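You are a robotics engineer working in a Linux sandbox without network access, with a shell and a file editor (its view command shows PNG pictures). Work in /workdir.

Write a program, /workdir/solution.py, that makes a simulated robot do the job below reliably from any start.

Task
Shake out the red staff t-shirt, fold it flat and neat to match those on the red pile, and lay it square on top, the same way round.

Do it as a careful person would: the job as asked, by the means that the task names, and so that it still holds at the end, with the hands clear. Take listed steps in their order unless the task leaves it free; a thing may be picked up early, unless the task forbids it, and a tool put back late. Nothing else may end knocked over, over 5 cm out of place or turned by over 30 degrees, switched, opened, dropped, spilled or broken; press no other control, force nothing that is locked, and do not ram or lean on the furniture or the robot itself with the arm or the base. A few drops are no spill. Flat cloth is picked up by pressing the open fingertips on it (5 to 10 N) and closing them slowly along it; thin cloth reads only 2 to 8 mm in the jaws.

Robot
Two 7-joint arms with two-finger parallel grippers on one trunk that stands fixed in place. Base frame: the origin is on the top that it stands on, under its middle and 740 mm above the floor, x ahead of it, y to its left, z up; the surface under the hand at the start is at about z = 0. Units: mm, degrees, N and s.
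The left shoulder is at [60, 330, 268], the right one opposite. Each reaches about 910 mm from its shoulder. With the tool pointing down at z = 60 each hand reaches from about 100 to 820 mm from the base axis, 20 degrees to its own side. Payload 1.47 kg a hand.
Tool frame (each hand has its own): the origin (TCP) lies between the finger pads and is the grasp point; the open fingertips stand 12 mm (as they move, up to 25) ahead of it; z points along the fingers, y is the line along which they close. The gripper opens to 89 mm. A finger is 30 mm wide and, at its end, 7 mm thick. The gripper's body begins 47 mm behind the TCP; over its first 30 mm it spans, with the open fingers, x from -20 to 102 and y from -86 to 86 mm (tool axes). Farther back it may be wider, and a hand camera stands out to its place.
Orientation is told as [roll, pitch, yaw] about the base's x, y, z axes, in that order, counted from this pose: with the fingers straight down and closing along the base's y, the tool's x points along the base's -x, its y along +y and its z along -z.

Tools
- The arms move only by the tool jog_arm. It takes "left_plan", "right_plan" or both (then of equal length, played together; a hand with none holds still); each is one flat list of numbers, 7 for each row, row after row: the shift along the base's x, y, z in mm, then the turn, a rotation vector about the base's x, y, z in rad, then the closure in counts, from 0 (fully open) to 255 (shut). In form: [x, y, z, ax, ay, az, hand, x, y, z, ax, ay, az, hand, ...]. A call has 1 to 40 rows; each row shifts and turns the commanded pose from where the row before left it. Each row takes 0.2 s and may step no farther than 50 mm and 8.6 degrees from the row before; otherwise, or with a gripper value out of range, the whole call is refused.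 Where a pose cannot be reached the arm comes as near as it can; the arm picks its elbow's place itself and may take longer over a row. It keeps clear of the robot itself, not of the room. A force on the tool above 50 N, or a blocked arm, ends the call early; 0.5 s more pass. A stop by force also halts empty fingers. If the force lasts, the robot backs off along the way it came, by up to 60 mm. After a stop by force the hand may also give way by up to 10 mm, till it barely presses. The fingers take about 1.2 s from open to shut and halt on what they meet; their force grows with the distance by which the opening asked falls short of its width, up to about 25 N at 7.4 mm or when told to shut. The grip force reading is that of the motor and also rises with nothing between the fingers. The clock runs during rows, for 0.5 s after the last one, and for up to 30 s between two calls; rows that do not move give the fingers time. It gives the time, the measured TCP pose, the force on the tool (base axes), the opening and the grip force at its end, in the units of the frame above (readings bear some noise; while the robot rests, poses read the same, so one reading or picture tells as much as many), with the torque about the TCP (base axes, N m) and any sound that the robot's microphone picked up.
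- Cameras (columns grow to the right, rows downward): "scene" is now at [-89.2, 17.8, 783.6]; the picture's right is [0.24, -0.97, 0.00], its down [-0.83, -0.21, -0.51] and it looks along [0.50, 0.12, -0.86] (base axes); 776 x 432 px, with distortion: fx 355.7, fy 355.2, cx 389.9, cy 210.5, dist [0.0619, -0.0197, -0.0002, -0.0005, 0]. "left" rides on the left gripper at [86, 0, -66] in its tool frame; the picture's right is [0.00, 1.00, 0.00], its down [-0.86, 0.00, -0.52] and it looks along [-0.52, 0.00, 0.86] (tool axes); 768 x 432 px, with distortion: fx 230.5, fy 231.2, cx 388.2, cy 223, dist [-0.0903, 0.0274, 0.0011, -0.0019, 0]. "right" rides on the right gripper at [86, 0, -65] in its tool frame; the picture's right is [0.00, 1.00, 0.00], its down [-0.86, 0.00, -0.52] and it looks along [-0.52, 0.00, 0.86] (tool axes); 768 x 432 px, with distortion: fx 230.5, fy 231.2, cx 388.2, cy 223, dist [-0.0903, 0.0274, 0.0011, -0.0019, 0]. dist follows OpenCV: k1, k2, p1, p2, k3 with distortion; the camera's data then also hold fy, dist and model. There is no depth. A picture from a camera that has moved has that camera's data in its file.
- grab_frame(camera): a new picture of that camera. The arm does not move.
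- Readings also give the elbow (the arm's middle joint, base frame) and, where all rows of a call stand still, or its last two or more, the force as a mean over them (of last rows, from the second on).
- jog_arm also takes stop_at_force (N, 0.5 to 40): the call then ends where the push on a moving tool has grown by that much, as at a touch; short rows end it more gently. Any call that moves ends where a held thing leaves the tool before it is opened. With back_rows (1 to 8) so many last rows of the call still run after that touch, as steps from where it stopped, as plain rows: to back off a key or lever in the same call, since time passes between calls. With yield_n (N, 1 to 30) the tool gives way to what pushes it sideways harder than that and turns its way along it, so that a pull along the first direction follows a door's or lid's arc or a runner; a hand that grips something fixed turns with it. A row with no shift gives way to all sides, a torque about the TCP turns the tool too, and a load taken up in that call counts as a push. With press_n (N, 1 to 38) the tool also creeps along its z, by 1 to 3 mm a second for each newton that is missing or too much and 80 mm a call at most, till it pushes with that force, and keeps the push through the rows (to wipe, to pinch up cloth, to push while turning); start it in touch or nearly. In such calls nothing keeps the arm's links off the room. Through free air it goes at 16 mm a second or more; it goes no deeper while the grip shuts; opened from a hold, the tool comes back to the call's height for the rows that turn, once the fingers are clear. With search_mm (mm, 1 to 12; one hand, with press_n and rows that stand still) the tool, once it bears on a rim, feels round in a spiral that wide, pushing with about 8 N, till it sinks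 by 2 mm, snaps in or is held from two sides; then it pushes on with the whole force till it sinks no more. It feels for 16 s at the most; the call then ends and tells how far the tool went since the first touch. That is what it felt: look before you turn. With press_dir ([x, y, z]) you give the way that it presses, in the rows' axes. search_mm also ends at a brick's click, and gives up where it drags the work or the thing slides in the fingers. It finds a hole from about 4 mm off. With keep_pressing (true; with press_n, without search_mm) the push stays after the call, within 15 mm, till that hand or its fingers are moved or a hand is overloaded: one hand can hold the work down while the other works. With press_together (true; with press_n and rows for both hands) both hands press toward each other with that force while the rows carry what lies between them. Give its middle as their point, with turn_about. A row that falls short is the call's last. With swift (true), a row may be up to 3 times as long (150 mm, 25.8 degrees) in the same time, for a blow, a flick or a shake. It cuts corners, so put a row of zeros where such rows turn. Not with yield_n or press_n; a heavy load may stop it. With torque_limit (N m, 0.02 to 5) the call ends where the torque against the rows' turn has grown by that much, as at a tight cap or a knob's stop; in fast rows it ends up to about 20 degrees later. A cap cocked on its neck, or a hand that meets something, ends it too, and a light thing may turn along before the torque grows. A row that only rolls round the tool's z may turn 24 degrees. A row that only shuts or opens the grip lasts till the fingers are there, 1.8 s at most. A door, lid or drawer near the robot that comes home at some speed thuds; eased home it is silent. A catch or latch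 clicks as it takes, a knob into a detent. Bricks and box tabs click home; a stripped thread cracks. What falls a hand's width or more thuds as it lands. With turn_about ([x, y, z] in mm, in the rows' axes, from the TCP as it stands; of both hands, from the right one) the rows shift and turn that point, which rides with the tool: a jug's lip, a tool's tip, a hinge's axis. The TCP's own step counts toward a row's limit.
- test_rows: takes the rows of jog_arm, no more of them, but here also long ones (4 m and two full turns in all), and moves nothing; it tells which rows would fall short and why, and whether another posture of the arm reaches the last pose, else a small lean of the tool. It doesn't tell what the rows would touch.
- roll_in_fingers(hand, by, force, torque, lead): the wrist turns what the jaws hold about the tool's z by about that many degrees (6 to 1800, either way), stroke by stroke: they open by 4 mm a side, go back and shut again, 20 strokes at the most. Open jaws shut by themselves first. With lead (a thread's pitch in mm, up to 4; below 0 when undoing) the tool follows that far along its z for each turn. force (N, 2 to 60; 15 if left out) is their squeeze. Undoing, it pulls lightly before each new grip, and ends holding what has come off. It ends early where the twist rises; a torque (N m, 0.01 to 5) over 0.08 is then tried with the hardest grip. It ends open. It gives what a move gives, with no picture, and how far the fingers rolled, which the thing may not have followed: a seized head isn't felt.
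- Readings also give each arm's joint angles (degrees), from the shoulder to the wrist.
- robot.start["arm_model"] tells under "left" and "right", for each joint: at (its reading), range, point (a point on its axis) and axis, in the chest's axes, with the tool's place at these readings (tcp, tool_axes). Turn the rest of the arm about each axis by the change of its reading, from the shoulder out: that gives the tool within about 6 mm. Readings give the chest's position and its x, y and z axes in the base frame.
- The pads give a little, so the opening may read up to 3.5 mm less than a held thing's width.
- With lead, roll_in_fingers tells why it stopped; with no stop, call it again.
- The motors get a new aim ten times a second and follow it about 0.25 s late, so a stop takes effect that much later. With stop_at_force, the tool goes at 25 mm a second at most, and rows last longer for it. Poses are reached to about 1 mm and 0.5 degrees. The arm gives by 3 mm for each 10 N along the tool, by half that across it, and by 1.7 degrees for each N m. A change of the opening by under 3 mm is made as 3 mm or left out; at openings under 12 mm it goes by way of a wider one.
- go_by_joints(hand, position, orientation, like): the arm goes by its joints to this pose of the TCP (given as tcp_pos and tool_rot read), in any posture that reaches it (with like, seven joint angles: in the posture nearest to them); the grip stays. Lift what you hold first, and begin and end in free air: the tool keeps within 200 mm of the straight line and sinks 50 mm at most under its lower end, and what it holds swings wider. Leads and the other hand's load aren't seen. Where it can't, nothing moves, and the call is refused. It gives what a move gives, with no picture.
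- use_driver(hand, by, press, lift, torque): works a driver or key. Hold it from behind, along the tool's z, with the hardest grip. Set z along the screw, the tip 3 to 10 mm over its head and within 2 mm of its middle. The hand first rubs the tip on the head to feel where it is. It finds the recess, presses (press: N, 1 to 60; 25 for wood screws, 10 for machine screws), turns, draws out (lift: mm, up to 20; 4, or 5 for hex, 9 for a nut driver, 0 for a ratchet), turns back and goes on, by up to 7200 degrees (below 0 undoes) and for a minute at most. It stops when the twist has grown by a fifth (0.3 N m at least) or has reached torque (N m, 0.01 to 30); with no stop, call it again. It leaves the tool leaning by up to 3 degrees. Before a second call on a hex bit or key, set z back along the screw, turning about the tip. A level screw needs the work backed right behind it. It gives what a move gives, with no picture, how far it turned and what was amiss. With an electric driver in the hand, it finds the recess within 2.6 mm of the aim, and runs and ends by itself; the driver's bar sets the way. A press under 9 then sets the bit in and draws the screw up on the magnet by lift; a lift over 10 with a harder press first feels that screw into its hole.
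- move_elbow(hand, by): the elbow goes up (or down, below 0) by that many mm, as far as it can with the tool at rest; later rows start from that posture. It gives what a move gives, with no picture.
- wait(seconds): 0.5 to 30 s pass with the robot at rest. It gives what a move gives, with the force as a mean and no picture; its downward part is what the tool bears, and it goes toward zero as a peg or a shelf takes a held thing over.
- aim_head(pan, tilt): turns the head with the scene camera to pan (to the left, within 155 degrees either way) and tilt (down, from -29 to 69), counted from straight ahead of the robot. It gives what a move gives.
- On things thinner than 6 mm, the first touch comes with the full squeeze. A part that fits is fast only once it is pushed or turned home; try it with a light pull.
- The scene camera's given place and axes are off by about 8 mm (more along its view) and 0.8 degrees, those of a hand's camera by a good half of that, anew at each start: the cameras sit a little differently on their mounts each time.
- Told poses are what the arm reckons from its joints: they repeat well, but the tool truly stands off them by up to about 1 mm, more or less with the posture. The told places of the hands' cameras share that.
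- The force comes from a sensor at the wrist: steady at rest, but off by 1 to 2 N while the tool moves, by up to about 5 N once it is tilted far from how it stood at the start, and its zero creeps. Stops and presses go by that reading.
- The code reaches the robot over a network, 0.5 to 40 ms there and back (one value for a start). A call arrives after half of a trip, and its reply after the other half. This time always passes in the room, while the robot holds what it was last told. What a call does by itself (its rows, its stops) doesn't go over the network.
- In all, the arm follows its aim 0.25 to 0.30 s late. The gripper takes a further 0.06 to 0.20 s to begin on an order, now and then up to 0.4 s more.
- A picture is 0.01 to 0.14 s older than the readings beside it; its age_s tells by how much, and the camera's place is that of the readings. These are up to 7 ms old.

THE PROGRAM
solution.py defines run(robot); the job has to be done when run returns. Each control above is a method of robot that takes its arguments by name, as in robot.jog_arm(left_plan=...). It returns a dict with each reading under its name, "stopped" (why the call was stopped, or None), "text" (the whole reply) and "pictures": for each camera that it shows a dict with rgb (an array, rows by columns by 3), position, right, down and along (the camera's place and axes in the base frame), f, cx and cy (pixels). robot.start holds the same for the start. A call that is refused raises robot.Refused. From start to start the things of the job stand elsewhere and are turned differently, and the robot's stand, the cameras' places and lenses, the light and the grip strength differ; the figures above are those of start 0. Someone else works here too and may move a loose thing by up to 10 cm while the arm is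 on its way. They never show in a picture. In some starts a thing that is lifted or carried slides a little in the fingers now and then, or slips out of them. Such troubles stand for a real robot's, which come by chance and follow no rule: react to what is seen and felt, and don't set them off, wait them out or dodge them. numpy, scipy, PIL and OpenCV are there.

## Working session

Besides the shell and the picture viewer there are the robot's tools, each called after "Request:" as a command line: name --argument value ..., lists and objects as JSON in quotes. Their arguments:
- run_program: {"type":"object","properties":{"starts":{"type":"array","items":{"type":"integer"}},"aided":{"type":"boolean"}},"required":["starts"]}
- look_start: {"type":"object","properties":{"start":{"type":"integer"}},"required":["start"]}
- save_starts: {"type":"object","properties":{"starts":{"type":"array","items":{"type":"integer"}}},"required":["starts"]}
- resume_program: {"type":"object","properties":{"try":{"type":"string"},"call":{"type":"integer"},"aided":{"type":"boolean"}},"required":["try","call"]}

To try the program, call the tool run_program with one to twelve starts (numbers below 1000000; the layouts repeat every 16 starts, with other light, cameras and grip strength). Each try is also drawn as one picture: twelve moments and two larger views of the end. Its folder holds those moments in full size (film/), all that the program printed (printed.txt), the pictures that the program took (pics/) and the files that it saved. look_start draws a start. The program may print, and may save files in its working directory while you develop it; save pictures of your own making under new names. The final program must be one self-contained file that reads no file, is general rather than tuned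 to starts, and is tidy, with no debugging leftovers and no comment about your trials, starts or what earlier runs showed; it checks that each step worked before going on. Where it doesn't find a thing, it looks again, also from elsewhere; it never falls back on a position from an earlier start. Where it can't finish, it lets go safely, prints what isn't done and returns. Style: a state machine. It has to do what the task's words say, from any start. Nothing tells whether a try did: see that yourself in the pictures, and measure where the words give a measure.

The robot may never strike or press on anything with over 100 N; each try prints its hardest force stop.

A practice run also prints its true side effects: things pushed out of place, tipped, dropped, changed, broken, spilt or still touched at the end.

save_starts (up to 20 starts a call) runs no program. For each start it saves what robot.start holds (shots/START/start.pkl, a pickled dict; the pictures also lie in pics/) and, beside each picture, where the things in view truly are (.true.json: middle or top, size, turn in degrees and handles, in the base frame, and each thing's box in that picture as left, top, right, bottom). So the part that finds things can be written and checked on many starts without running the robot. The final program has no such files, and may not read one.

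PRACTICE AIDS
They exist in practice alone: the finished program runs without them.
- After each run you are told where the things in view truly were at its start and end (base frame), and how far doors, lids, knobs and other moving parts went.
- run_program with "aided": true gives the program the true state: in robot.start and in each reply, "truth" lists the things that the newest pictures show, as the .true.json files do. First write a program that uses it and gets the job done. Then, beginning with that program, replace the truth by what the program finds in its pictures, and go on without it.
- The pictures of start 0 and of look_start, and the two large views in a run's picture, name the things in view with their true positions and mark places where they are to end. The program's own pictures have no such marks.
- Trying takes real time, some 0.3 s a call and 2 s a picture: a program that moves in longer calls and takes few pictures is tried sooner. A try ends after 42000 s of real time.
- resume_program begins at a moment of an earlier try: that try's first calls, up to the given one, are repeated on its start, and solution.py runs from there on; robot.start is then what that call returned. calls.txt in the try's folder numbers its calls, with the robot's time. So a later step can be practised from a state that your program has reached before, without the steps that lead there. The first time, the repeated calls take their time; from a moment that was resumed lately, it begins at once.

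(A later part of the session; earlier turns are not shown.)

```bash
cd /workdir && wc solution.py && sed -n 1,520p solution.py
```

```text
  999  5872 46865 solution.py
"""Shake out a crumpled t-shirt, fold it and lay it on its pile.

The shirt is lifted by the top of its heap until a corner of the hem hangs lowest, taken by both corners of the hem
and shaken out. It is then spread, doubled at the waist, and laid on the pile with both sides tucked under.
Lengths are in mm, angles in degrees, forces in N.
"""
from dataclasses import dataclass

import cv2
import numpy as np
from scipy.optimize import least_squares
from scipy.spatial.transform import Rotation

HANDS = ("left", "right")
SIDE = {"left": 1, "right": -1}
OPEN, SHUT = 0, 255
TIP = 25.0          # shut fingertips ahead of the TCP
TOOL_DOWN = np.diag([-1.0, 1.0, -1.0])
UP = np.array([0.0, 0.0, 1.0])
SHOULDER = {hand: np.array([60.0, 330.0 * SIDE[hand], 268.0]) for hand in HANDS}


# ---------------------------------------------------------------- geometry

def vec(x, y, z=0.0):
    return np.array([x, y, z], float)


def level(azimuth):
    """The level unit vector at this azimuth."""
    return vec(np.cos(np.radians(azimuth)), np.sin(np.radians(azimuth)))


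def azimuth_of(v):
    return np.degrees(np.arctan2(v[1], v[0]))


def wrap(angle):
    return (angle + 180.0) % 360.0 - 180.0


def tool(yaw=0.0, tilt=0.0, toward=0.0):
    """A tool turned by yaw, whose fingers then lean by tilt toward an azimuth."""
    lean = Rotation.from_rotvec(-np.radians(tilt) * level(toward + 90))
    return (lean * Rotation.from_euler("z", yaw, degrees=True)).as_matrix() @ TOOL_DOWN


def reaching(hand, pos, yaw, least=0, toward=None):
    """A tool turned by yaw that leans no more than the arm needs to reach pos with ease."""
    d = pos - SHOULDER[hand]

    def arm_length(rot):
        wrist = d - 247 * rot[:, 2]
        axial = wrist @ rot[:, 2]
        return np.hypot(axial, np.linalg.norm(wrist - axial * rot[:, 2]) - 76)
    options = [tool(yaw, tilt, azimuth_of(d) if toward is None else toward) for tilt in range(least, 80, 2)]
    return next((rot for rot in options if arm_length(rot) < 600), min(options, key=arm_length))


def project(cam, points):
    """Pixels of base-frame points; far outside the picture where unseen."""
    d = np.asarray(points, float) - cam["position"]
    depth = d @ cam["along"]
    x = d @ cam["right"] / np.maximum(depth, 1.0)
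    y = d @ cam["down"] / np.maximum(depth, 1.0)
    k1, k2, p1, p2, k3 = cam["dist"]
    r2 = x * x + y * y
    gain = 1 + k1 * r2 + k2 * r2 ** 2 + k3 * r2 ** 3
    u = cam["f"] * (x * gain + 2 * p1 * x * y + p2 * (r2 + 2 * x * x)) + cam["cx"]
    v = cam["fy"] * (y * gain + p1 * (r2 + 2 * y * y) + 2 * p2 * x * y) + cam["cy"]
    corner = (cam["cx"] ** 2 + cam["cy"] ** 2) / cam["f"] ** 2
    unseen = (depth <= 1.0) | (r2 > 1.4 * corner)
    return np.stack([np.where(unseen, -1e4, u), np.where(unseen, -1e4, v)], -1)


def axes_of(cam):
    return np.stack([cam["right"], cam["down"], cam["along"]], 1)


def remounted(cam, error):
    """The camera, turned by error[:3] and shifted by error[3:] in its own axes."""
    right, down, along = (axes_of(cam) @ Rotation.from_rotvec(error[:3]).as_matrix()).T
    return {**cam, "right": right, "down": down, "along": along,
            "position": cam["position"] + axes_of(cam) @ error[3:]}


def mount_error(cams, marks, height):
    """How a hand camera sits off its mount, from where it saw one mark of known height."""
    usual = np.array([0.005, 0.005, 0.005, 3.0, 3.0, 6.0])
    sights = [axes_of(cam).T @ (mark - cam["position"]) for cam, mark in zip(cams, marks)]

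    def misfit(error):
        spots = []
        for cam, sight in zip(cams, sights):
            cam = remounted(cam, error)
            ray = axes_of(cam) @ sight
            spots.append(cam["position"] + ray * (height - cam["position"][2]) / ray[2])
        return np.concatenate([(spots - np.mean(spots, 0)).ravel(), error / usual])
    return least_squares(misfit, np.zeros(6), x_scale=usual).x


# ------------------------------------------------------------------ vision

def blurred(picture, size):
    return cv2.GaussianBlur(picture, (0, 0), size)


class View:
    """A picture redrawn to scale on a plane.

    Rows run along `ahead`, columns along `aside`, both counted in mm from `origin`.
    """

    def __init__(self, cam, origin, ahead, aside, reach, pixel=2.0):
        self.origin, self.ahead, self.aside, self.pixel = origin, ahead, aside, pixel
        self.s, self.t = np.meshgrid(np.arange(-reach[0], reach[0] + 0.1, pixel),
                                     np.arange(-reach[1], reach[1] + 0.1, pixel), indexing="ij")
        self.points = self.point(self.s[..., None], self.t[..., None])
        uv = project(cam, self.points).astype(np.float32)
        height, width = cam["rgb"].shape[:2]
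        self.seen = (uv >= 0).all(-1) & (uv[..., 0] < width - 1) & (uv[..., 1] < height - 1)
        smooth = blurred(cam["rgb"].astype(np.float32), 0.6)
        self.rgb = cv2.remap(smooth, uv[..., 0], uv[..., 1], cv2.INTER_LINEAR) + 4.0
        r, g, b = np.moveaxis(self.rgb, -1, 0)
        self.red = self.seen & (r > 1.6 * g) & (g - b < 0.2 * (r - b))

    @classmethod
    def flat(cls, cam, origin, azimuth, reach, pixel=2.0):
        return cls(cam, origin, level(azimuth), level(azimuth + 90), reach, pixel)

    def point(self, s, t):
        return self.origin + s * self.ahead + t * self.aside

    def centre(self, mask):
        return self.points[mask].mean(0)

    def area(self, mask):
        return mask.sum() * self.pixel ** 2

    def disc(self, size):
        n = 2 * int(size / self.pixel / 2) + 1
        return cv2.getStructuringElement(cv2.MORPH_ELLIPSE, (n, n))

    def opened(self, mask, size):
        return cv2.morphologyEx(mask.astype(np.uint8), cv2.MORPH_OPEN, self.disc(size)) > 0

    def closed(self, mask, size):
        return cv2.morphologyEx(mask.astype(np.uint8), cv2.MORPH_CLOSE, self.disc(size)) > 0

    def grown(self, mask, by):
        return cv2.dilate(mask.astype(np.uint8), self.disc(2 * by)) > 0

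    def blobs(self, mask, least):
        """The connected parts of a mask of at least that area, the largest first."""
        _, labels, stats, _ = cv2.connectedComponentsWithStats(mask.astype(np.uint8), connectivity=4)
        areas = stats[1:, cv2.CC_STAT_AREA] * self.pixel ** 2
        return [labels == i + 1 for i in np.argsort(-areas) if areas[i] >= least]


def filled(mask):
    """The mask with its holes shut."""
    outlines, _ = cv2.findContours(mask.astype(np.uint8), cv2.RETR_EXTERNAL, cv2.CHAIN_APPROX_NONE)
    return cv2.drawContours(np.zeros(mask.shape, np.uint8), outlines, -1, 1, cv2.FILLED) > 0


def cloth_of(view):
    """Red cloth, with its print."""
    red = view.opened(view.red, 6)
    holes = filled(red) & ~red
    for hole in view.blobs(holes, 26000):
        holes &= ~hole
    return red | holes


def ink_of(view):
    """The pale print that red cloth surrounds."""
    cloth = filled(view.closed(view.opened(view.red, 4), 16))
    inside = cloth & view.seen & ~view.red
    for gap in view.blobs(inside, 26000):
        inside &= ~gap
    if not inside.any():
        return inside
    green = view.rgb[..., 1]
    dark = np.median(green[cloth & view.red])
    pale = np.percentile(green[inside], 90)
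    return inside & (green > max((dark + pale) / 2, 1.5 * dark))


def logos_in(view):
    """The solid parts of prints, the largest first."""
    return view.blobs(view.opened(ink_of(view), 14), 1500)


@dataclass
class Pile:
    """The top shirt of the pile: the middle of its top, and where its collar points."""
    centre: np.ndarray
    azimuth: float
    length: float
    width: float
    logo: np.ndarray

    @classmethod
    def between(cls, sightings):
        """The mean of several sightings."""
        centre, length, width, logo, collar = (np.mean(values, 0) for values in zip(
            *[(p.centre, p.length, p.width, p.logo, level(p.azimuth)) for p in sightings]))
        return cls(centre, azimuth_of(collar) % 360, length, width, logo)

    def at(self, along, across, up=0.0):
        """A point counted toward the collar, toward the left hand's side, and upward."""
        return self.centre + along * level(self.azimuth) + across * level(self.azimuth - 90) + up * UP

    def place_of(self, point):
        """How far a point lies toward the collar and toward the left hand's side."""
        d = point - self.centre
        return d @ level(self.azimuth), d @ level(self.azimuth - 90)

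    def shifted(self, before, after):
        """The pile after the move that two sightings by one camera show."""
        turn = wrap(after.azimuth - before.azimuth)
        logo = self.logo + after.logo - before.logo
        centre = logo + Rotation.from_euler("z", turn, degrees=True).apply(self.centre - self.logo)
        return Pile(centre, (self.azimuth + turn) % 360, self.length, self.width, logo)

    def covers(self, points, margin):
        d = points - self.centre
        return ((np.abs(d @ level(self.azimuth)) < self.length / 2 + margin)
                & (np.abs(d @ level(self.azimuth + 90)) < self.width / 2 + margin))


def find_logo(cam, near, reach):
    """The middle of the largest print on the level plane through `near`."""
    view = View.flat(cam, near, 0, (reach, reach), 2.0)
    logos = logos_in(view)
    return view.centre(logos[0]) if logos else None


def find_collar(cam, logo, azimuth):
    """The lowest point of the neckline, which shows as a dark arc beyond the print."""
    view = View.flat(cam, logo + 190 * level(azimuth), azimuth, (80, 130), 1.0)
    shade = blurred(np.log(view.rgb[..., 0]), 1.2)
    dark = np.clip(blurred(shade, 4) - shade, -0.03, 0.03) * ~view.grown(~view.red, 5)
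    arcs = [cv2.ellipse(np.zeros((70, 161), np.float32), (80, depth + 5), (half, depth), 0, 200, 340, 1, 2)
            for half in (64, 70, 76) for depth in (66, 76)]
    match = np.max([cv2.matchTemplate(dark, arc / arc.sum(), cv2.TM_CCORR) for arc in arcs], 0)
    row, column = np.unravel_index(match.argmax(), match.shape)
    return view.points[row + 5, column + 80] if match.max() > 0.0135 else None


def shirt_around(cam, logo):
    """The folded shirt that bears this print."""
    view = View.flat(cam, logo, 0, (340, 340), 1.5)
    middle = (view.s.shape[0] // 2, view.s.shape[1] // 2)
    shirt = [b for b in view.blobs(view.opened(cloth_of(view), 30), 30000) if b[middle]]
    if not shirt:
        return None
    shirt = view.grown(shirt[0], 12) & cloth_of(view)
    (x, y), sides, turn = cv2.minAreaRect(view.points[shirt][:, :2].astype(np.float32))
    length, width = max(sides), min(sides)
    if view.area(shirt) < 0.85 * length * width:
        return None
    centre = vec(x, y, logo[2])
    azimuth = turn if sides[0] > sides[1] else turn + 90
    if (logo - centre) @ level(azimuth) > 0:                    # the print lies toward the folded end
        azimuth += 180
    return Pile(centre, azimuth % 360, length, width, logo)


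def find_pile(cam, near, reach):
    """The folded shirt on the level plane through `near`."""
    view = View.flat(cam, near, 0, (reach, reach), 2.0)
    shirts = (shirt_around(cam, view.centre(logo)) for logo in logos_in(view))
    return next((shirt for shirt in shirts if shirt is not None), None)


def hidden_by(pile, cam, view, margin):
    """The part of a view that the pile takes up."""
    hidden = np.zeros(view.red.shape, bool)
    sight = view.points - cam["position"]
    for z in np.linspace(0, pile.centre[2], 4):
        reach = (z - cam["position"][2]) / np.minimum(sight[..., 2:], -1.0)
        hidden |= pile.covers(cam["position"] + reach * sight, margin)
    return hidden


def loose_cloth(cam, view, pile, least):
    """The largest piece of red cloth in a view, apart from the pile."""
    cloth = cloth_of(view) & ~hidden_by(pile, cam, view, 20)
    pieces = view.blobs(cloth, least)
    return pieces[0] if pieces else None


@dataclass
class Tip:
    """A tip of cloth on the table: the azimuth from it into the cloth, and the angle that the cloth fills around it."""
    point: np.ndarray
    inward: float
    angle: float


def find_tip(view, cloth, outward, near=None):
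    """The tip of the cloth that lies farthest along `outward`."""
    points = view.points[view.opened(cloth, 8)]
    options = points if near is None else points[np.linalg.norm(points - near, axis=1) < 70]
    if len(options) == 0:
        return None
    reach = options @ level(outward)
    point = options[reach > reach.max() - 4].mean(0)
    around = np.linalg.norm(view.points - point, axis=-1) < 55
    return Tip(point, azimuth_of(view.centre(cloth & around) - point), 360 * cloth[around].mean())


def print_under(cam, left, right):
    """How far under the two hands the whole print shows on the hanging shirt; 0 if it does not."""
    view = View(cam, (left + right) / 2 - 330 * UP, UP, level(azimuth_of(left - right)), (330, 330), 3.0)
    return next((330 - view.s[logo].mean() for logo in logos_in(view) if view.area(logo) > 2600), 0.0)


def lowest_tip(cam, pile, top, aside, reach, bias=0.0):
    """The tip of cloth that hangs lowest in the upright plane through `top`, and its lowest point.

    With a bias, tips that lie farther along `aside` count as lower.
    """
    view = View(cam, vec(top[0], top[1], top[2] / 2), UP, aside, (top[2] / 2, reach), 3.0)
    cloth = loose_cloth(cam, view, pile, 8000)
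    if cloth is None:
        return None
    points = view.points[view.opened(cloth, 9)]
    depth = bias * (points @ aside) - points[:, 2]
    return points[depth > depth.max() - 4].mean(0), points[:, 2].min()


def relief(cams, pile):
    """Points on the cloth that lies on the pile, from the heights at which two pictures of its weave match best."""
    heights, reach, matches = np.arange(0.0, 70.0, 2.0), (pile.length / 2, pile.width / 2), []
    for up in heights:
        views = [View.flat(cam, pile.at(0, 0, up), pile.azimuth, reach, 1.5) for cam in cams]
        shades = [np.log(view.rgb[..., 0]) for view in views]
        first, second = (np.clip(shade - blurred(shade, 4), -0.04, 0.04) for shade in shades)
        matches.append(blurred(first * second, 9) / np.sqrt(blurred(first ** 2, 9) * blurred(second ** 2, 9) + 1e-12))
    view, height = views[0], heights[np.argmax(matches, 0)]
    even = cv2.morphologyEx(height, cv2.MORPH_GRADIENT, np.ones((3, 3))) < 8
    inner = (np.abs(view.s + 20) < pile.length / 2 - 40) & (np.abs(view.t) < pile.width / 2 - 25)
    sure = np.any(view.blobs(inner & even & (np.max(matches, 0) > 0.25), 5000) or [inner & False], 0)
    return np.column_stack([view.points[sure][:, :2], pile.centre[2] + height[sure]])


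def humps_in(points, above):
    """The tops of the humps that rise above a height, the highest first."""
    humps = []
    while np.count_nonzero(points[:, 2] > above) > 100:
        crest = points[points[:, 2] >= np.sort(points[:, 2])[-100]]
        humps.append(crest[np.argmin(np.linalg.norm(crest - np.median(crest, 0), axis=1))])
        points = points[np.linalg.norm(points - humps[-1], axis=1) > 55]
    return humps


def jutting(cam, pile, up):
    """How far cloth sticks out of the line of the folded end, or of a side."""
    view = View.flat(cam, pile.at(0, 0, up), pile.azimuth, (260, 220), 1.5)
    cloth = view.blobs(view.opened(cloth_of(view), 6), 0)[0]
    edges = [np.where(cloth, reach, 0).max(axis) for reach, axis in ((-view.s, 0), (view.t, 1), (-view.t, 1))]
    return max(edge.max() - np.median(edge[edge > 0]) for edge in edges)


# ------------------------------------------------------------------ motion

class Setback(Exception):
    """A step did not work; the shirt has to be taken up afresh."""


@dataclass
class Pose:
    """A waypoint of one hand. What is left out stays as it is."""
    pos: np.ndarray = None
    rot: np.ndarray = None
    grip: int = None


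def fingertips(at, rot):
    """The waypoint that brings the shut fingertips to a point."""
    return Pose(at - TIP * rot[:, 2], rot)


def camera_over(point, yaw):
    """The waypoint that brings an upright hand's camera to a point."""
    return Pose(point + 86 * level(yaw) - 66 * UP, tool(yaw))


class Arms:
    """Moves the hands through waypoints and keeps the latest readings."""

    def __init__(self, robot):
        self.robot = robot
        self.now = robot.start
        self.aim = {h: self.measured(h) for h in HANDS}
        self.mount_errors = {}
        self.grip = {h: int(np.clip(255 * (1 - self.width(h) / 89), 0, 255)) for h in HANDS}

    def measured(self, hand):
        rot = Rotation.from_euler("xyz", self.now[hand + "_tool_rot"], degrees=True).as_matrix()
        return np.array(self.now[hand + "_tcp_pos"], float), rot @ TOOL_DOWN

    def pos(self, hand):
        return self.aim[hand][0].copy()

    def width(self, hand):
        return self.now[hand + "_width"]

    def force(self, hand):
        return np.array(self.now[hand + "_force"], float)

    def joints(self, hand):
        return np.array(self.now[hand + "_joint angles"], float)

    def turned(self, hand):
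        """Whether the hand is turned far from straight ahead."""
        return self.aim[hand][1][1, 1] < 0

    def holds(self, hand):
        return self.grip[hand] == SHUT and self.width(hand) > 0.6

    def look(self, camera):
        cam = self.robot.grab_frame(camera=camera)["pictures"][camera]
        return remounted(cam, self.mount_errors.get(camera, np.zeros(6)))

    def look_ahead(self, pan, tilt):
        if np.abs(np.subtract(self.now["head pan, tilt"], (pan, tilt))).max() > 1:
            self.now = self.robot.aim_head(pan=pan, tilt=tilt)
        return self.look("scene")

    def legs(self, hand, path):
        """The shift, turn and closure of each leg of a path, and the pose at its end."""
        (pos, rot), grip, legs = self.aim[hand], self.grip[hand], []
        for pose in path:
            to_pos = pos if pose.pos is None else pose.pos
            to_rot = rot if pose.rot is None else pose.rot
            grip = grip if pose.grip is None else pose.grip
            legs.append((to_pos - pos, Rotation.from_matrix(to_rot @ rot.T).as_rotvec(), grip))
            pos, rot = to_pos, to_rot
        return legs, (pos, rot)

    def move(self, paths, step=48.0, turn=8.4, rows=1, **options):
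        """Plays the hands' paths together, leg by leg. True if they arrived."""
        plans = {h: self.legs(h, p if isinstance(p, list) else [p]) for h, p in paths.items()}
        counts = np.max([[max(np.linalg.norm(shift) / step, np.degrees(np.linalg.norm(swing)) / turn)
                          for shift, swing, _ in legs] for legs, _ in plans.values()], 0)
        counts = np.maximum(np.ceil(counts), rows).astype(int)
        table = {h: [[*(shift / n), *(swing / n), grip]
                     for (shift, swing, grip), n in zip(legs, counts) for _ in range(n)]
                 for h, (legs, _) in plans.items()}
        for first in range(0, counts.sum(), 40):
            chunk = {h + "_plan": [float(x) for row in table[h][first:first + 40] for x in row] for h in table}
            self.now = self.robot.jog_arm(**chunk, **options)
            if self.now["stopped"]:
                break
        arrived = not self.now["stopped"]
        for hand, (legs, end) in plans.items():
            self.grip[hand] = legs[-1][2]
            pos, rot = self.measured(hand)
            swing = np.degrees(Rotation.from_matrix(rot @ end[1].T).magnitude())
            off = max(np.linalg.norm(pos - end[0]) / 12, swing / 5)
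            pressed = "press_n" in options
            self.aim[hand] = (pos, rot) if off > 1 or pressed or self.now["stopped"] else end
            arrived = arrived and (pressed or off < 2)
        return arrived

    def carry(self, paths, **options):
        """Moves, and makes sure that the hands have arrived and still hold what they held."""
        held = [h for h in HANDS if self.holds(h)]
        arrived = self.move(paths, **options)
        if any(self.grip[h] == SHUT and not self.holds(h) for h in held):
            raise Setback("the shirt slipped out of the fingers")
        if not arrived:
            raise Setback("a hand did not get where it was sent")

    def touch(self, hands, force):
        """Lets the fingertips sink until they bear on what lies under them."""
        for _ in range(6):
            self.move({h: Pose() for h in hands}, rows=4, press_n=force)
            if all(self.force(h)[2] > force / 2 for h in hands):
                return
        raise Setback("the fingertips found nothing to bear on")

    def pinch(self, hands):
        """Presses the open fingertips on flat cloth and closes them along it."""
        self.touch(hands, 6)
        self.move({h: [Pose(), Pose(grip=SHUT)] for h in hands}, press_n=6)
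        return all(self.holds(h) for h in hands)

    def swing(self, hand, pos, yaw, like):
        """Takes a free hand by the joints to an upright pose, in the posture nearest to `like`."""
        self.now = self.robot.go_by_joints(hand=hand, position=[float(x) for x in pos],
                                           orientation=[0, 0, float(yaw)], like=[float(q) for q in like])
        self.aim[hand] = self.measured(hand)

    def swing_elbow_up(self, hand, pos, yaw):
        """The same with the elbow on top. Long series of rows let it drift outward and down."""
        inward = -SIDE[hand] * azimuth_of(pos - SHOULDER[hand])
        self.swing(hand, pos, yaw, [inward, 0, 0, 110, 0, 70, inward + SIDE[hand] * yaw - 180])


# ----------------------------------------------------------------- the job

PARK = {"left": vec(280, 330, 380), "right": vec(330, -420, 380)}
ELBOW_OUT = {"left": [42, -54, -20, 129, -17, 103, -154], "right": [49, -54, -36, 122, -29, 104, -162]}
TABLE_GAZES = ((0, 55), (-35, 50), (35, 50))
CURTAIN_GAZE = (0, 36)
SURVEY_VIEWS = ((0, 110, 340, 90), (-130, 0, 300, 0), (-60, -60, 300, -90), (-110, 50, 220, 45))
HANG_YAWS = (-80, -110, -55, -80, -55, -80)     # turns that may bring the lowest corner to lie flat
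BEFORE_PINCH = 27.0     # height of the TCP over flat cloth at which open fingertips are about to touch it
FLAT_CORNER = 104       # angle that a corner fills at the least if it is not folded over
BLUNT_CORNER = 135      # angle beyond which the hem bulges out past the corner
CORNER_THICKNESS = 5.8  # opening of the jaws with one corner in them, at the most
CORNER_DEPTH = 370      # how far the hem's free corner hangs under the held one, even where it curls out of sight
MOST_SETBACKS = 6


class Job:
```

```bash
cd /workdir && sed -n 520,999p solution.py
```

```text
class Job:
    """Each state is a method that returns the next state."""

    def __init__(self, robot):
        self.arms = Arms(robot)
        self.pile = None
        self.sighting = None        # the pile as the head's camera last saw it
        self.gaze = TABLE_GAZES[0]
        self.length = None          # how far the shirt hangs down from the right hand
        self.span = None            # distance between the hands at which the cloth is about to be taut
        self.handle = None          # where the shirt can be taken up again while it lies flat
        self.lays = 0               # tries at the first corner from the present hold
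        self.corner_tries = 0       # tries at the second
        self.setbacks = 0

    def run(self):
        state = self.survey
        while state is not None:
            try:
                state = state()
            except (Setback, self.arms.robot.Refused) as trouble:
                print(f"{state.__name__}: {trouble}")
                if state == self.give_up:
                    return
                self.setbacks += 1
                state = self.recover if self.setbacks <= MOST_SETBACKS else self.give_up

    # ---- shared steps

    def both(self, waypoints, **options):
        """Carries the shirt along waypoints(hand, side)."""
        self.arms.carry({h: waypoints(h, SIDE[h]) for h in HANDS}, **options)

    def park(self):
        """Takes the open hands out of the way, with the elbows turned outward."""
        arms = self.arms
        arms.move({h: [Pose(arms.pos(h) + max(0, 250 - arms.pos(h)[2]) * UP, grip=OPEN),
                       Pose(rot=tool(100 * SIDE[h])) if arms.turned(h) else Pose(),
                       Pose(PARK[h], tool())] for h in HANDS})
        for hand in HANDS:
            if np.abs(arms.joints(hand) - ELBOW_OUT[hand]).max() > 10:
                arms.swing(hand, PARK[hand], 0, ELBOW_OUT[hand])

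    def let_go(self, away, grip=120):
        arms = self.arms
        arms.move({h: [Pose(grip=grip), Pose(arms.pos(h) + away)] for h in HANDS})

    def pinch_flat(self, spots, yaws, grip):
        """Pinches flat cloth at a spot for each hand. A hand that comes up empty tries again, wider open."""
        arms, empty = self.arms, list(spots)
        for wider in (0, 20, 40):
            arms.move({h: [Pose(spots[h] + (60 if wider else 200) * UP, tool(yaws[h]), grip - wider),
                           Pose(spots[h] + BEFORE_PINCH * UP)] for h in empty})
            arms.pinch(empty)
            empty = [h for h in spots if not arms.holds(h)]
            if not empty:
                self.handle = None
                return
        self.let_go(100 * UP, grip)
        raise Setback("the flat shirt could not be pinched")

    def stretch(self, most, pull, step):
        """Parts the hands until the cloth between them is taut. Gives their distance."""
        arms = self.arms
        line = arms.pos("left") - arms.pos("right")
        span = np.linalg.norm(line)
        line /= span

        def tension():
            return (arms.force("right") - arms.force("left")) @ line / 2
        while span < most and tension() < pull:
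            span += step
            self.both(lambda h, s: Pose(arms.pos(h) + s * step / 2 * line))
        return span

    # ---- finding the pile

    def follow_pile(self):
        """Looks whether the pile has been shifted, and keeps track of it. True if it has."""
        before = self.sighting
        now = find_pile(self.arms.look_ahead(*self.gaze), before.logo, 220)
        if now is None or max(abs(now.length - before.length), abs(now.width - before.width)) > 20:
            return False
        if np.linalg.norm(now.logo - before.logo) < 4 and abs(wrap(now.azimuth - before.azimuth)) < 2:
            return False
        self.pile, self.sighting = self.pile.shifted(before, now), now
        return True

    def survey(self):
        """Finds the pile, feels its height, and learns on it how the right hand's camera sits."""
        arms = self.arms
        self.park()
        for self.gaze in TABLE_GAZES:
            rough = find_pile(arms.look_ahead(*self.gaze), vec(450, 0, 35), 550)
            if rough is not None:
                break
        else:
            raise Setback("the pile is not in sight")
        arms.mount_errors.clear()
        cams = []
        for along, across, up, turn in SURVEY_VIEWS:
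            arms.move({"right": camera_over(rough.at(along, across, up), wrap(rough.azimuth) + turn)})
            cams.append(arms.look("right"))
        arms.move({"right": Pose(rough.at(0, 0, 50), grip=SHUT)})
        arms.touch(["right"], 4)
        near = vec(*rough.logo[:2], arms.pos("right")[2] - TIP)
        self.park()
        marks = [find_logo(cam, near, 150) for cam in cams]
        if any(mark is None or np.linalg.norm(mark - near) > 50 for mark in marks):
            raise Setback("the pile was not where it had been seen")
        error = mount_error(cams, marks, near[2])
        sightings = [find_pile(remounted(cam, error), near, 150) for cam in cams[:2]]
        if None in sightings:
            raise Setback("the pile could not be measured")
        self.pile, self.sighting = Pile.between(sightings), rough
        if self.follow_pile():
            self.pile = None
            raise Setback("the pile was shifted while it was measured")
        arms.mount_errors["right"] = error
        return self.grab

    # ---- opening the shirt

    def find_heap(self, cam):
        """The middle of the loose shirt, a spot on its top, and the yaw at which to take it.

        Both are counted from the heap's longest tail, so that they turn with the heap.
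        """
        view = View.flat(cam, vec(400, 0, 55), 0, (330, 520), 3.0)
        heap = loose_cloth(cam, view, self.pile, 8000)
        inner = [] if heap is None else view.points[~view.grown(~heap, 15)]
        if len(inner) == 0:
            return None
        middle = view.centre(heap)
        offsets = view.points[heap] - middle
        radii = np.linalg.norm(offsets, axis=1)
        tail = azimuth_of(offsets[radii > radii.max() - 8].mean(0))
        away = level(tail - 129)
        spot = middle + 0.55 * (offsets @ away).max() * away
        yaw = (tail + 112 + 130) % 180 - 130
        return middle, inner[np.argmin(np.linalg.norm(inner - spot, axis=1))], yaw

    def grab(self):
        """Takes the heap by its top. Where the jaws come up empty they go lower, and at last they pinch."""
        arms = self.arms
        found = next(filter(None, (self.find_heap(arms.look_ahead(*gaze)) for gaze in TABLE_GAZES)), None)
        if found is None:
            raise Setback("the shirt is not in sight")
        arms.swing_elbow_up("right", vec(*found[0][:2], 300), 0)
        self.lays = self.corner_tries = 0
        for height in (98, 65):
            arms.move({"right": Pose(vec(*found[0][:2], 300), tool(0, -5), OPEN)})
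            found = self.find_heap(arms.look("right"))
            if found is None:
                raise Setback("the shirt is no longer where it was seen")
            _, (x, y, _), yaw = found
            arms.move({"right": [Pose(vec(x, y, 200), tool(yaw)), Pose(vec(x, y, height)), Pose(grip=SHUT)]})
            if arms.holds("right"):
                return self.hang
        self.pinch_flat({"right": vec(x, y, 5)}, {"right": yaw}, 130)
        return self.hang

    def take_up(self):
        """Takes up the flat shirt again near its neck."""
        arms, spot = self.arms, self.handle
        self.handle = None
        arms.swing_elbow_up("right", spot + 250 * UP, 0)
        self.pinch_flat({"right": spot}, {"right": 0}, 150)
        self.lays = self.corner_tries = 0
        return self.hang

    def find_trailing_tip(self, hand, outward, sharp):
        """The tip of the cloth on the table that lies farthest toward `outward`, as seen from close by.

        From there it is looked for toward `sharp`, along which no edge of it runs.
        """
        arms = self.arms
        cam = arms.look_ahead(*TABLE_GAZES[0])
        view = View.flat(cam, vec(330, 0, 5), 0, (210, 230), 2.0)
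        cloth = loose_cloth(cam, view, self.pile, 2000)
        tip = None if cloth is None else find_tip(view, cloth, outward)
        if tip is not None:
            arms.carry({hand: Pose(tip.point + 15 * level(outward) + 120 * UP, tool(outward), 80)})
            view = View.flat(arms.look(hand), tip.point, 0, (130, 130), 1.5)
            tip = find_tip(view, cloth_of(view), sharp, tip.point)
        return tip

    def pinch_tip(self, hand, tip):
        """Pinches a corner with the jaws closing across the hem, so that the hem is not gathered."""
        hem = tip.inward - 55 * SIDE[hand]
        spot = tip.point + 17 * level(hem) + 22 * level(hem + 90 * SIDE[hand])
        spot[2] = BEFORE_PINCH
        self.arms.carry({hand: [Pose(spot + 40 * UP, tool(hem + 180), 125), Pose(spot)]})
        return self.arms.pinch([hand])

    def hang(self):
        """Lets the shirt hang from the right hand, and sees how far down it reaches."""
        arms = self.arms
        if self.lays == len(HANG_YAWS):
            raise Setback("no corner could be taken from this hold")
        turn, halfway, top = HANG_YAWS[self.lays], vec(300, 40, 500), vec(290, 40, 800)
        self.lays += 1
        arms.carry({"right": [Pose(vec(*arms.pos("right")[:2], 400)), Pose(halfway, tool(turn))],
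                    "left": [Pose(vec(330, 350, 300), tool(90), 80), Pose(vec(400, 380, 250), tool(140))]})
        if self.lays > 1:
            arms.swing_elbow_up("right", halfway, turn)
        arms.carry({"right": [Pose(top, tool(turn, 70, 45)), Pose()],
                    "left": [Pose(vec(420, 380, 150), tool(180, 50, -100)), Pose()]}, rows=3)
        found = lowest_tip(arms.look("left"), self.pile, top + vec(15, 15), level(0), 200)
        if found is None:
            raise Setback("the shirt does not hang from the hand")
        self.length = np.clip(top[2] - found[1], 400, 740)
        return self.first_corner

    def first_corner(self):
        """Draws the hanging shirt's lowest corner over the table, for the left hand to take."""
        arms, heading, turn = self.arms, -48, HANG_YAWS[self.lays - 1]
        start = vec(225, 85, self.length + 15)
        end = start + 370 * level(heading) - 225 * UP
        arms.carry({"right": [Pose(p, reaching("right", p, turn, least, 45)) for p, least in
                              ((start + 40 * UP, 50), (start, 45), (end, 10))],
                    "left": [Pose(vec(330, 370, 250), tool(130)), Pose(), Pose()]})
        tip = self.find_trailing_tip("left", heading + 180, heading + 164)
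        choosy = self.lays < len(HANG_YAWS) / 2
        if tip is None or choosy and tip.angle < FLAT_CORNER:
            return self.hang
        tip.point += np.clip(tip.angle - BLUNT_CORNER, 0, 30) * level(tip.inward + 70)
        if not self.pinch_tip("left", tip):
            arms.carry({"left": Pose(arms.pos("left") + 30 * UP, grip=80)})
            return self.hang
        arms.carry({"left": Pose(vec(300, 100, 250)), "right": Pose(vec(400, -220, 480), tool())})
        if arms.width("left") > CORNER_THICKNESS:
            return self.drop_corner
        self.span = self.length - 120
        return self.second_corner

    def drop_corner(self):
        """The left hand has caught more than a corner, and lets go of it."""
        arms = self.arms
        arms.carry({"left": [Pose(vec(300, 100, 200), tool(90)), Pose(grip=80), Pose(vec(280, 250, 300))],
                    "right": [Pose(vec(340, -80, 500), tool()), Pose(), Pose()]})
        return self.hang

    def second_corner(self):
        """The shirt hangs stretched between the hands. The right one changes over to its lowest tip."""
        arms, span = self.arms, self.span

        def curtain(x, left_y, z):
            ends = {"left": vec(x, left_y, z), "right": vec(x, left_y - np.sqrt(span ** 2 - 50 ** 2), z + 50)}
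            return {h: Pose(ends[h], reaching(h, ends[h], yaw)) for h, yaw in (("left", 90), ("right", 0))}
        arms.carry(curtain(440, span / 2, 620))
        span = self.stretch(820, pull=1.4, step=20) - 10
        left = arms.pos("left")
        found = lowest_tip(arms.look_ahead(*CURTAIN_GAZE), self.pile, vec(425, 0, 700), level(90), 450, bias=0.6)
        depth = 0 if found is None else left[2] - found[0][2]
        if depth < 300 and self.corner_tries == 0 and self.lays < len(HANG_YAWS):
            return self.drop_corner
        if depth < 220:
            raise Setback("no corner hangs down between the hands")
        aside, depth = np.clip(left[1] - found[0][1], 120, 300), max(depth, CORNER_DEPTH)
        path = [curtain(x, aside, depth + z) for x, z in ((240, 95), (195, 40), (260, -10), (520, -185))]
        self.both(lambda h, s: [poses[h] for poses in path])
        drop = self.pile.at(0, 0, 100)
        arms.carry({"right": [Pose(drop), Pose(grip=60), Pose(drop + vec(-40, 0, 150))]})
        arms.swing_elbow_up("right", vec(420, -250, 290), -130)
        self.corner_tries += 1
        for _ in range(2):
            tip = self.find_trailing_tip("right", 155, 155)
            if tip is not None and self.pinch_tip("right", tip):
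                return self.shake_out
            arms.carry({"right": [Pose(arms.pos("right") + 100 * UP, grip=80), Pose(vec(420, -250, 290), tool(-130))]})
        raise Setback("the second corner could not be pinched")

    def shake_out(self):
        """Holds the shirt up, shakes it, and sees whether it hangs open from its hem."""
        arms = self.arms
        arms.carry({"left": [Pose(vec(400, 200, 350), tool(90, 10)), Pose(vec(330, 178, 760), tool(70, 55))],
                    "right": [Pose(vec(330, -130, 350), tool(-120, 10)), Pose(vec(330, -178, 760), tool(-70, 55))]})
        self.span = self.stretch(500, pull=2.6, step=10)
        up = {h: arms.pos(h) for h in HANDS}
        self.both(lambda h, s: [Pose(up[h] - 110 * UP), Pose(), Pose(up[h]), Pose()] * 2, step=150, swift=True)
        drop = print_under(arms.look_ahead(*CURTAIN_GAZE), up["left"], up["right"])
        if self.span < 500 and drop > 300:
            return self.spread
        if self.corner_tries >= 2:
            raise Setback("the shirt would not hang open")
        self.span -= 10
        return self.second_corner

    # ---- folding

    def abreast(self, middle, half, turn, path, **options):
        """Carries the shirt along the pile's length, one hand on each side of the line `middle`.

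        The path gives (along, up) of the fingertips: once for both, or the left's and then the right's.
        """
        def waypoints(hand, side):
            places = [p[:2] if hand == "left" else p[-2:] for p in path]
            tips = [self.pile.at(along, middle + side * half, up) for along, up in places]
            yaw = wrap(self.pile.azimuth + 180) + side * turn
            return [fingertips(tip, reaching(hand, tip + TIP * UP, yaw)) for tip in tips]
        self.both(waypoints, **options)

    def yaw_in_file(self, hand):
        return wrap(self.pile.azimuth + (180 if hand == "left" else 0))

    def in_file(self, path, toward=None, **options):
        """Carries the shirt with the left hand at the folded end and the right one at the shoulder.

        The path gives the left fingertips' along, across and up, and the least lean. Pairs are (left, right).
        """
        def waypoint(hand, place):
            along, across, up, lean = (np.broadcast_to(value, 2)[HANDS.index(hand)] for value in place)
            tip = self.pile.at(along + (self.span if hand == "right" else 0), across, up)
            return fingertips(tip, reaching(hand, tip + TIP * UP, self.yaw_in_file(hand), int(lean), toward))
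        self.both(lambda h, s: [waypoint(h, place) for place in path], **options)

    def look_down(self, along, across):
        """A picture of the shirt from above. The left hand waits beside it."""
        pile, yaw = self.pile, wrap(self.pile.azimuth + 90)
        self.arms.swing_elbow_up("left", pile.at(-90, 420, 200), wrap(pile.azimuth - 90))
        self.arms.swing_elbow_up("right", camera_over(pile.at(along, across, 330), yaw).pos, yaw)
        return self.arms.look("right")

    def cloth_on_line(self, cam, middle, azimuth, reach):
        """Where the cloth begins and ends on a level line, counted from its middle."""
        view = View.flat(cam, middle, azimuth, (reach, 12), 1.5)
        strips = view.blobs(view.opened(view.red, 6), 400)
        if not strips:
            raise Setback("the shirt does not lie where it was laid")
        return view.s[strips[0]].min(), view.s[strips[0]].max()

    def spread(self):
        """Lays the shirt half on the pile, with its top tucked under and its hem over the table's edge."""
        table, half = -self.pile.centre[2], self.span / 2 - 4
        self.abreast(440, half, 80, [(-190, 640)])
        self.follow_pile()
        self.abreast(136, half, 80, [(0, 680), (45, 670), (55, 625), (180, 520), (160, 488),
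                                     (-298, 61, -298, 81), (-323, 30 + table, -323, 21)], step=40)
        self.let_go(120 * UP, 100)
        return self.fold_in_half

    def fold_in_half(self):
        """Lifts the shirt by its waist and lays it down doubled, with the chest on top."""
        pile, table = self.pile, -self.pile.centre[2]
        logo = find_logo(self.look_down(0, 170), pile.at(10, 125), 150)
        if logo is None:
            self.handle = pile.at(45, 190, table)
            raise Setback("the shirt lies on its face")
        along, across = pile.place_of(logo)
        self.handle = pile.at(along + 20, min(across - 60, 90))
        waist = along - 125
        beside = pile.at(waist, 330, table + 4)
        edge = 330 + self.cloth_on_line(self.arms.look("left"), beside, pile.azimuth - 90, 110)[1]
        near, far = min(across + 198, edge - 28), max(across - 196, edge - 428, 30 - pile.width / 2)
        self.pinch_flat({"left": pile.at(waist, near, table), "right": pile.at(waist, far)},
                        {h: wrap(pile.azimuth + 180) + 90 * SIDE[h] for h in HANDS}, 110)
        middle = 97 + (near + far) / 2 - across
        self.abreast(middle, (near - far) / 2, 90, [(-38, 160), (62, 400)])
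        half = self.stretch(470, pull=1.2, step=8) / 2
        self.abreast(middle, half, 90, [(197, 401), (197, 356, 192, 356), (167, 311, 132, 311),
                                        (-103, 46, -138, 46), (-163, 16 + table, -163, 16)], step=35)
        self.let_go(100 * UP - 30 * level(pile.azimuth))
        return self.fold_sides

    def fold_sides(self):
        """Lifts the doubled shirt along the line of its near side's fold, so that this side falls behind."""
        pile, table = self.pile, -self.pile.centre[2]
        cam = self.look_down(-10, 225)
        logo = find_logo(cam, pile.at(-60, 100, 8), 120)
        if logo is None:
            raise Setback("the doubled shirt does not show its print")
        along, across = pile.place_of(logo)
        self.handle = pile.at(along + 205, across - 80, 5)
        collar = find_collar(cam, logo, pile.azimuth)
        skew = 0 if collar is None else np.clip(pile.place_of(collar)[1] - across, -20, 35)
        line = across + 136 + 0.6 * skew
        fold, shoulder = self.cloth_on_line(cam, pile.at(0, line, table + 10), pile.azimuth, 260)
        self.span = min(shoulder - fold - 55, 246)
        self.pinch_flat({"left": pile.at(fold + 30, line, table + 7),
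                         "right": pile.at(fold + 30 + self.span, line + 5, table + 7)},
                        {h: self.yaw_in_file(h) for h in HANDS}, 85)
        self.in_file([(-135, 200, 200, 0), (-135, 170, 450, 0), (-200, 260, 500, 0), (-330, 350, 500, 10)])
        self.follow_pile()
        return self.lay_on_pile

    def lay_on_pile(self):
        """Draws the lower side across the pile and turns back over it, so that it lies tucked under."""
        self.in_file([(-200, 240, 522, 0), (-109, 140, 522, 0)])
        self.in_file([(-109, 100, 522, 20), (-109, 78, 478, 46), (-109, -65, 367, 66), (-109, (-157, -144), 289, 78),
                      (-115, (-102, -92), 265, 76), (-138, (77, 70), 92, 20), (-143, (124, 113), 18, 30)],
                     toward=self.pile.azimuth + 90, step=35)
        self.let_go(60 * UP + 50 * level(self.pile.azimuth - 90), 150)
        return self.pat

    def look_at_top(self):
        """Pictures of the pile's top from its near side and from its folded end."""
        arms, pile, cams = self.arms, self.pile, []
        for along, across, up, turn in ((0, 110, 360, 90), (-150, 0, 300, 0)):
            pose = camera_over(pile.at(along, across, up), wrap(pile.azimuth + turn))
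            arms.move({"right": Pose(pose.pos, pose.rot, OPEN)})
            cams.append(arms.look("right"))
        return cams

    def pat(self):
        """Pats down the humps in the folded shirt."""
        arms, pile = self.arms, self.pile
        self.handle = pile.at(130, -95, 20)
        arms.move({"left": Pose(pile.at(-150, 400, 250), grip=OPEN), "right": Pose(pile.at(60, 170, 200))})
        for _ in range(2):
            humps = humps_in(relief(self.look_at_top(), pile), pile.centre[2] + 30)
            for hump in humps[:4]:
                over = vec(*hump[:2], pile.centre[2] + 105)
                arms.move({"right": [Pose(over, reaching("right", over, -90), SHUT), Pose(over - 60 * UP)]})
                arms.touch(["right"], 8)
                arms.move({"right": Pose(over)})
        return self.inspect

    def inspect(self):
        """Measures how the folded shirt lies on the pile."""
        pile = self.pile
        cams = self.look_at_top()
        self.park()
        sightings = [find_pile(cam, pile.logo + 24 * UP, 150) for cam in cams]
        if None in sightings:
            raise Setback("the folded shirt is not square")
        stack = Pile.between(sightings)
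        collar = find_collar(cams[0], stack.logo, pile.azimuth)
        if collar is None:
            raise Setback("the folded shirt does not show its collar")
        self.handle = pile.at(130, np.clip(pile.place_of(collar)[1] - 100, -115, -60), 20)
        growth = np.array([stack.length - pile.length, stack.width - pile.width])
        flaws = (("overhangs the pile by", max(np.abs(pile.place_of(stack.centre)) + growth / 2), 27),
                 ("has its collar off the middle by", abs(stack.place_of(collar)[1]), 25),
                 ("has a corner that sticks out by", min(jutting(cam, pile, 18) for cam in cams), 15))
        for flaw, size, most in flaws:
            if size > most:
                raise Setback(f"the folded shirt {flaw} {size:.0f} mm")
        if humps_in(relief(cams, pile), pile.centre[2] + 45):
            raise Setback("the folded shirt does not lie flat")
        print("The shirt lies folded on the pile.")
        return None

    # ---- setbacks

    def put_down(self):
        """Lowers what the hands hold into a heap beside the pile, and clears the hands."""
        arms = self.arms
        held = [h for h in HANDS if arms.holds(h)]
        if held:
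            spot = self.pile.at(-10, 310)
            places = {h: spot + 135 * SIDE[h] * (len(held) - 1) * level(90) for h in held}

            def above(hand, height):
                pos = vec(*places[hand][:2], height)
                return Pose(pos, reaching(hand, pos, 80 * SIDE[hand]))
            free = {h: Pose(PARK[h], grip=OPEN) for h in HANDS if h not in held}
            if free:
                arms.move({h: [Pose(arms.pos(h) + 100 * UP), pose] for h, pose in free.items()})
            arms.move({h: [above(h, 700), above(h, 110), Pose(grip=120)] for h in held})
        self.park()

    def recover(self):
        """Finds the way back into the work after a setback."""
        if self.pile is None:
            return self.survey
        if self.arms.holds("right") and self.corner_tries == 0 and self.lays < len(HANG_YAWS):
            return self.drop_corner if self.arms.holds("left") else self.hang
        self.put_down()
        self.follow_pile()
        return self.grab if self.handle is None else self.take_up

    def give_up(self):
        print("Not done: the shirt does not lie neatly folded on the pile.")
        self.put_down()
        return None


def run(robot):
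    Job(robot).run()
```

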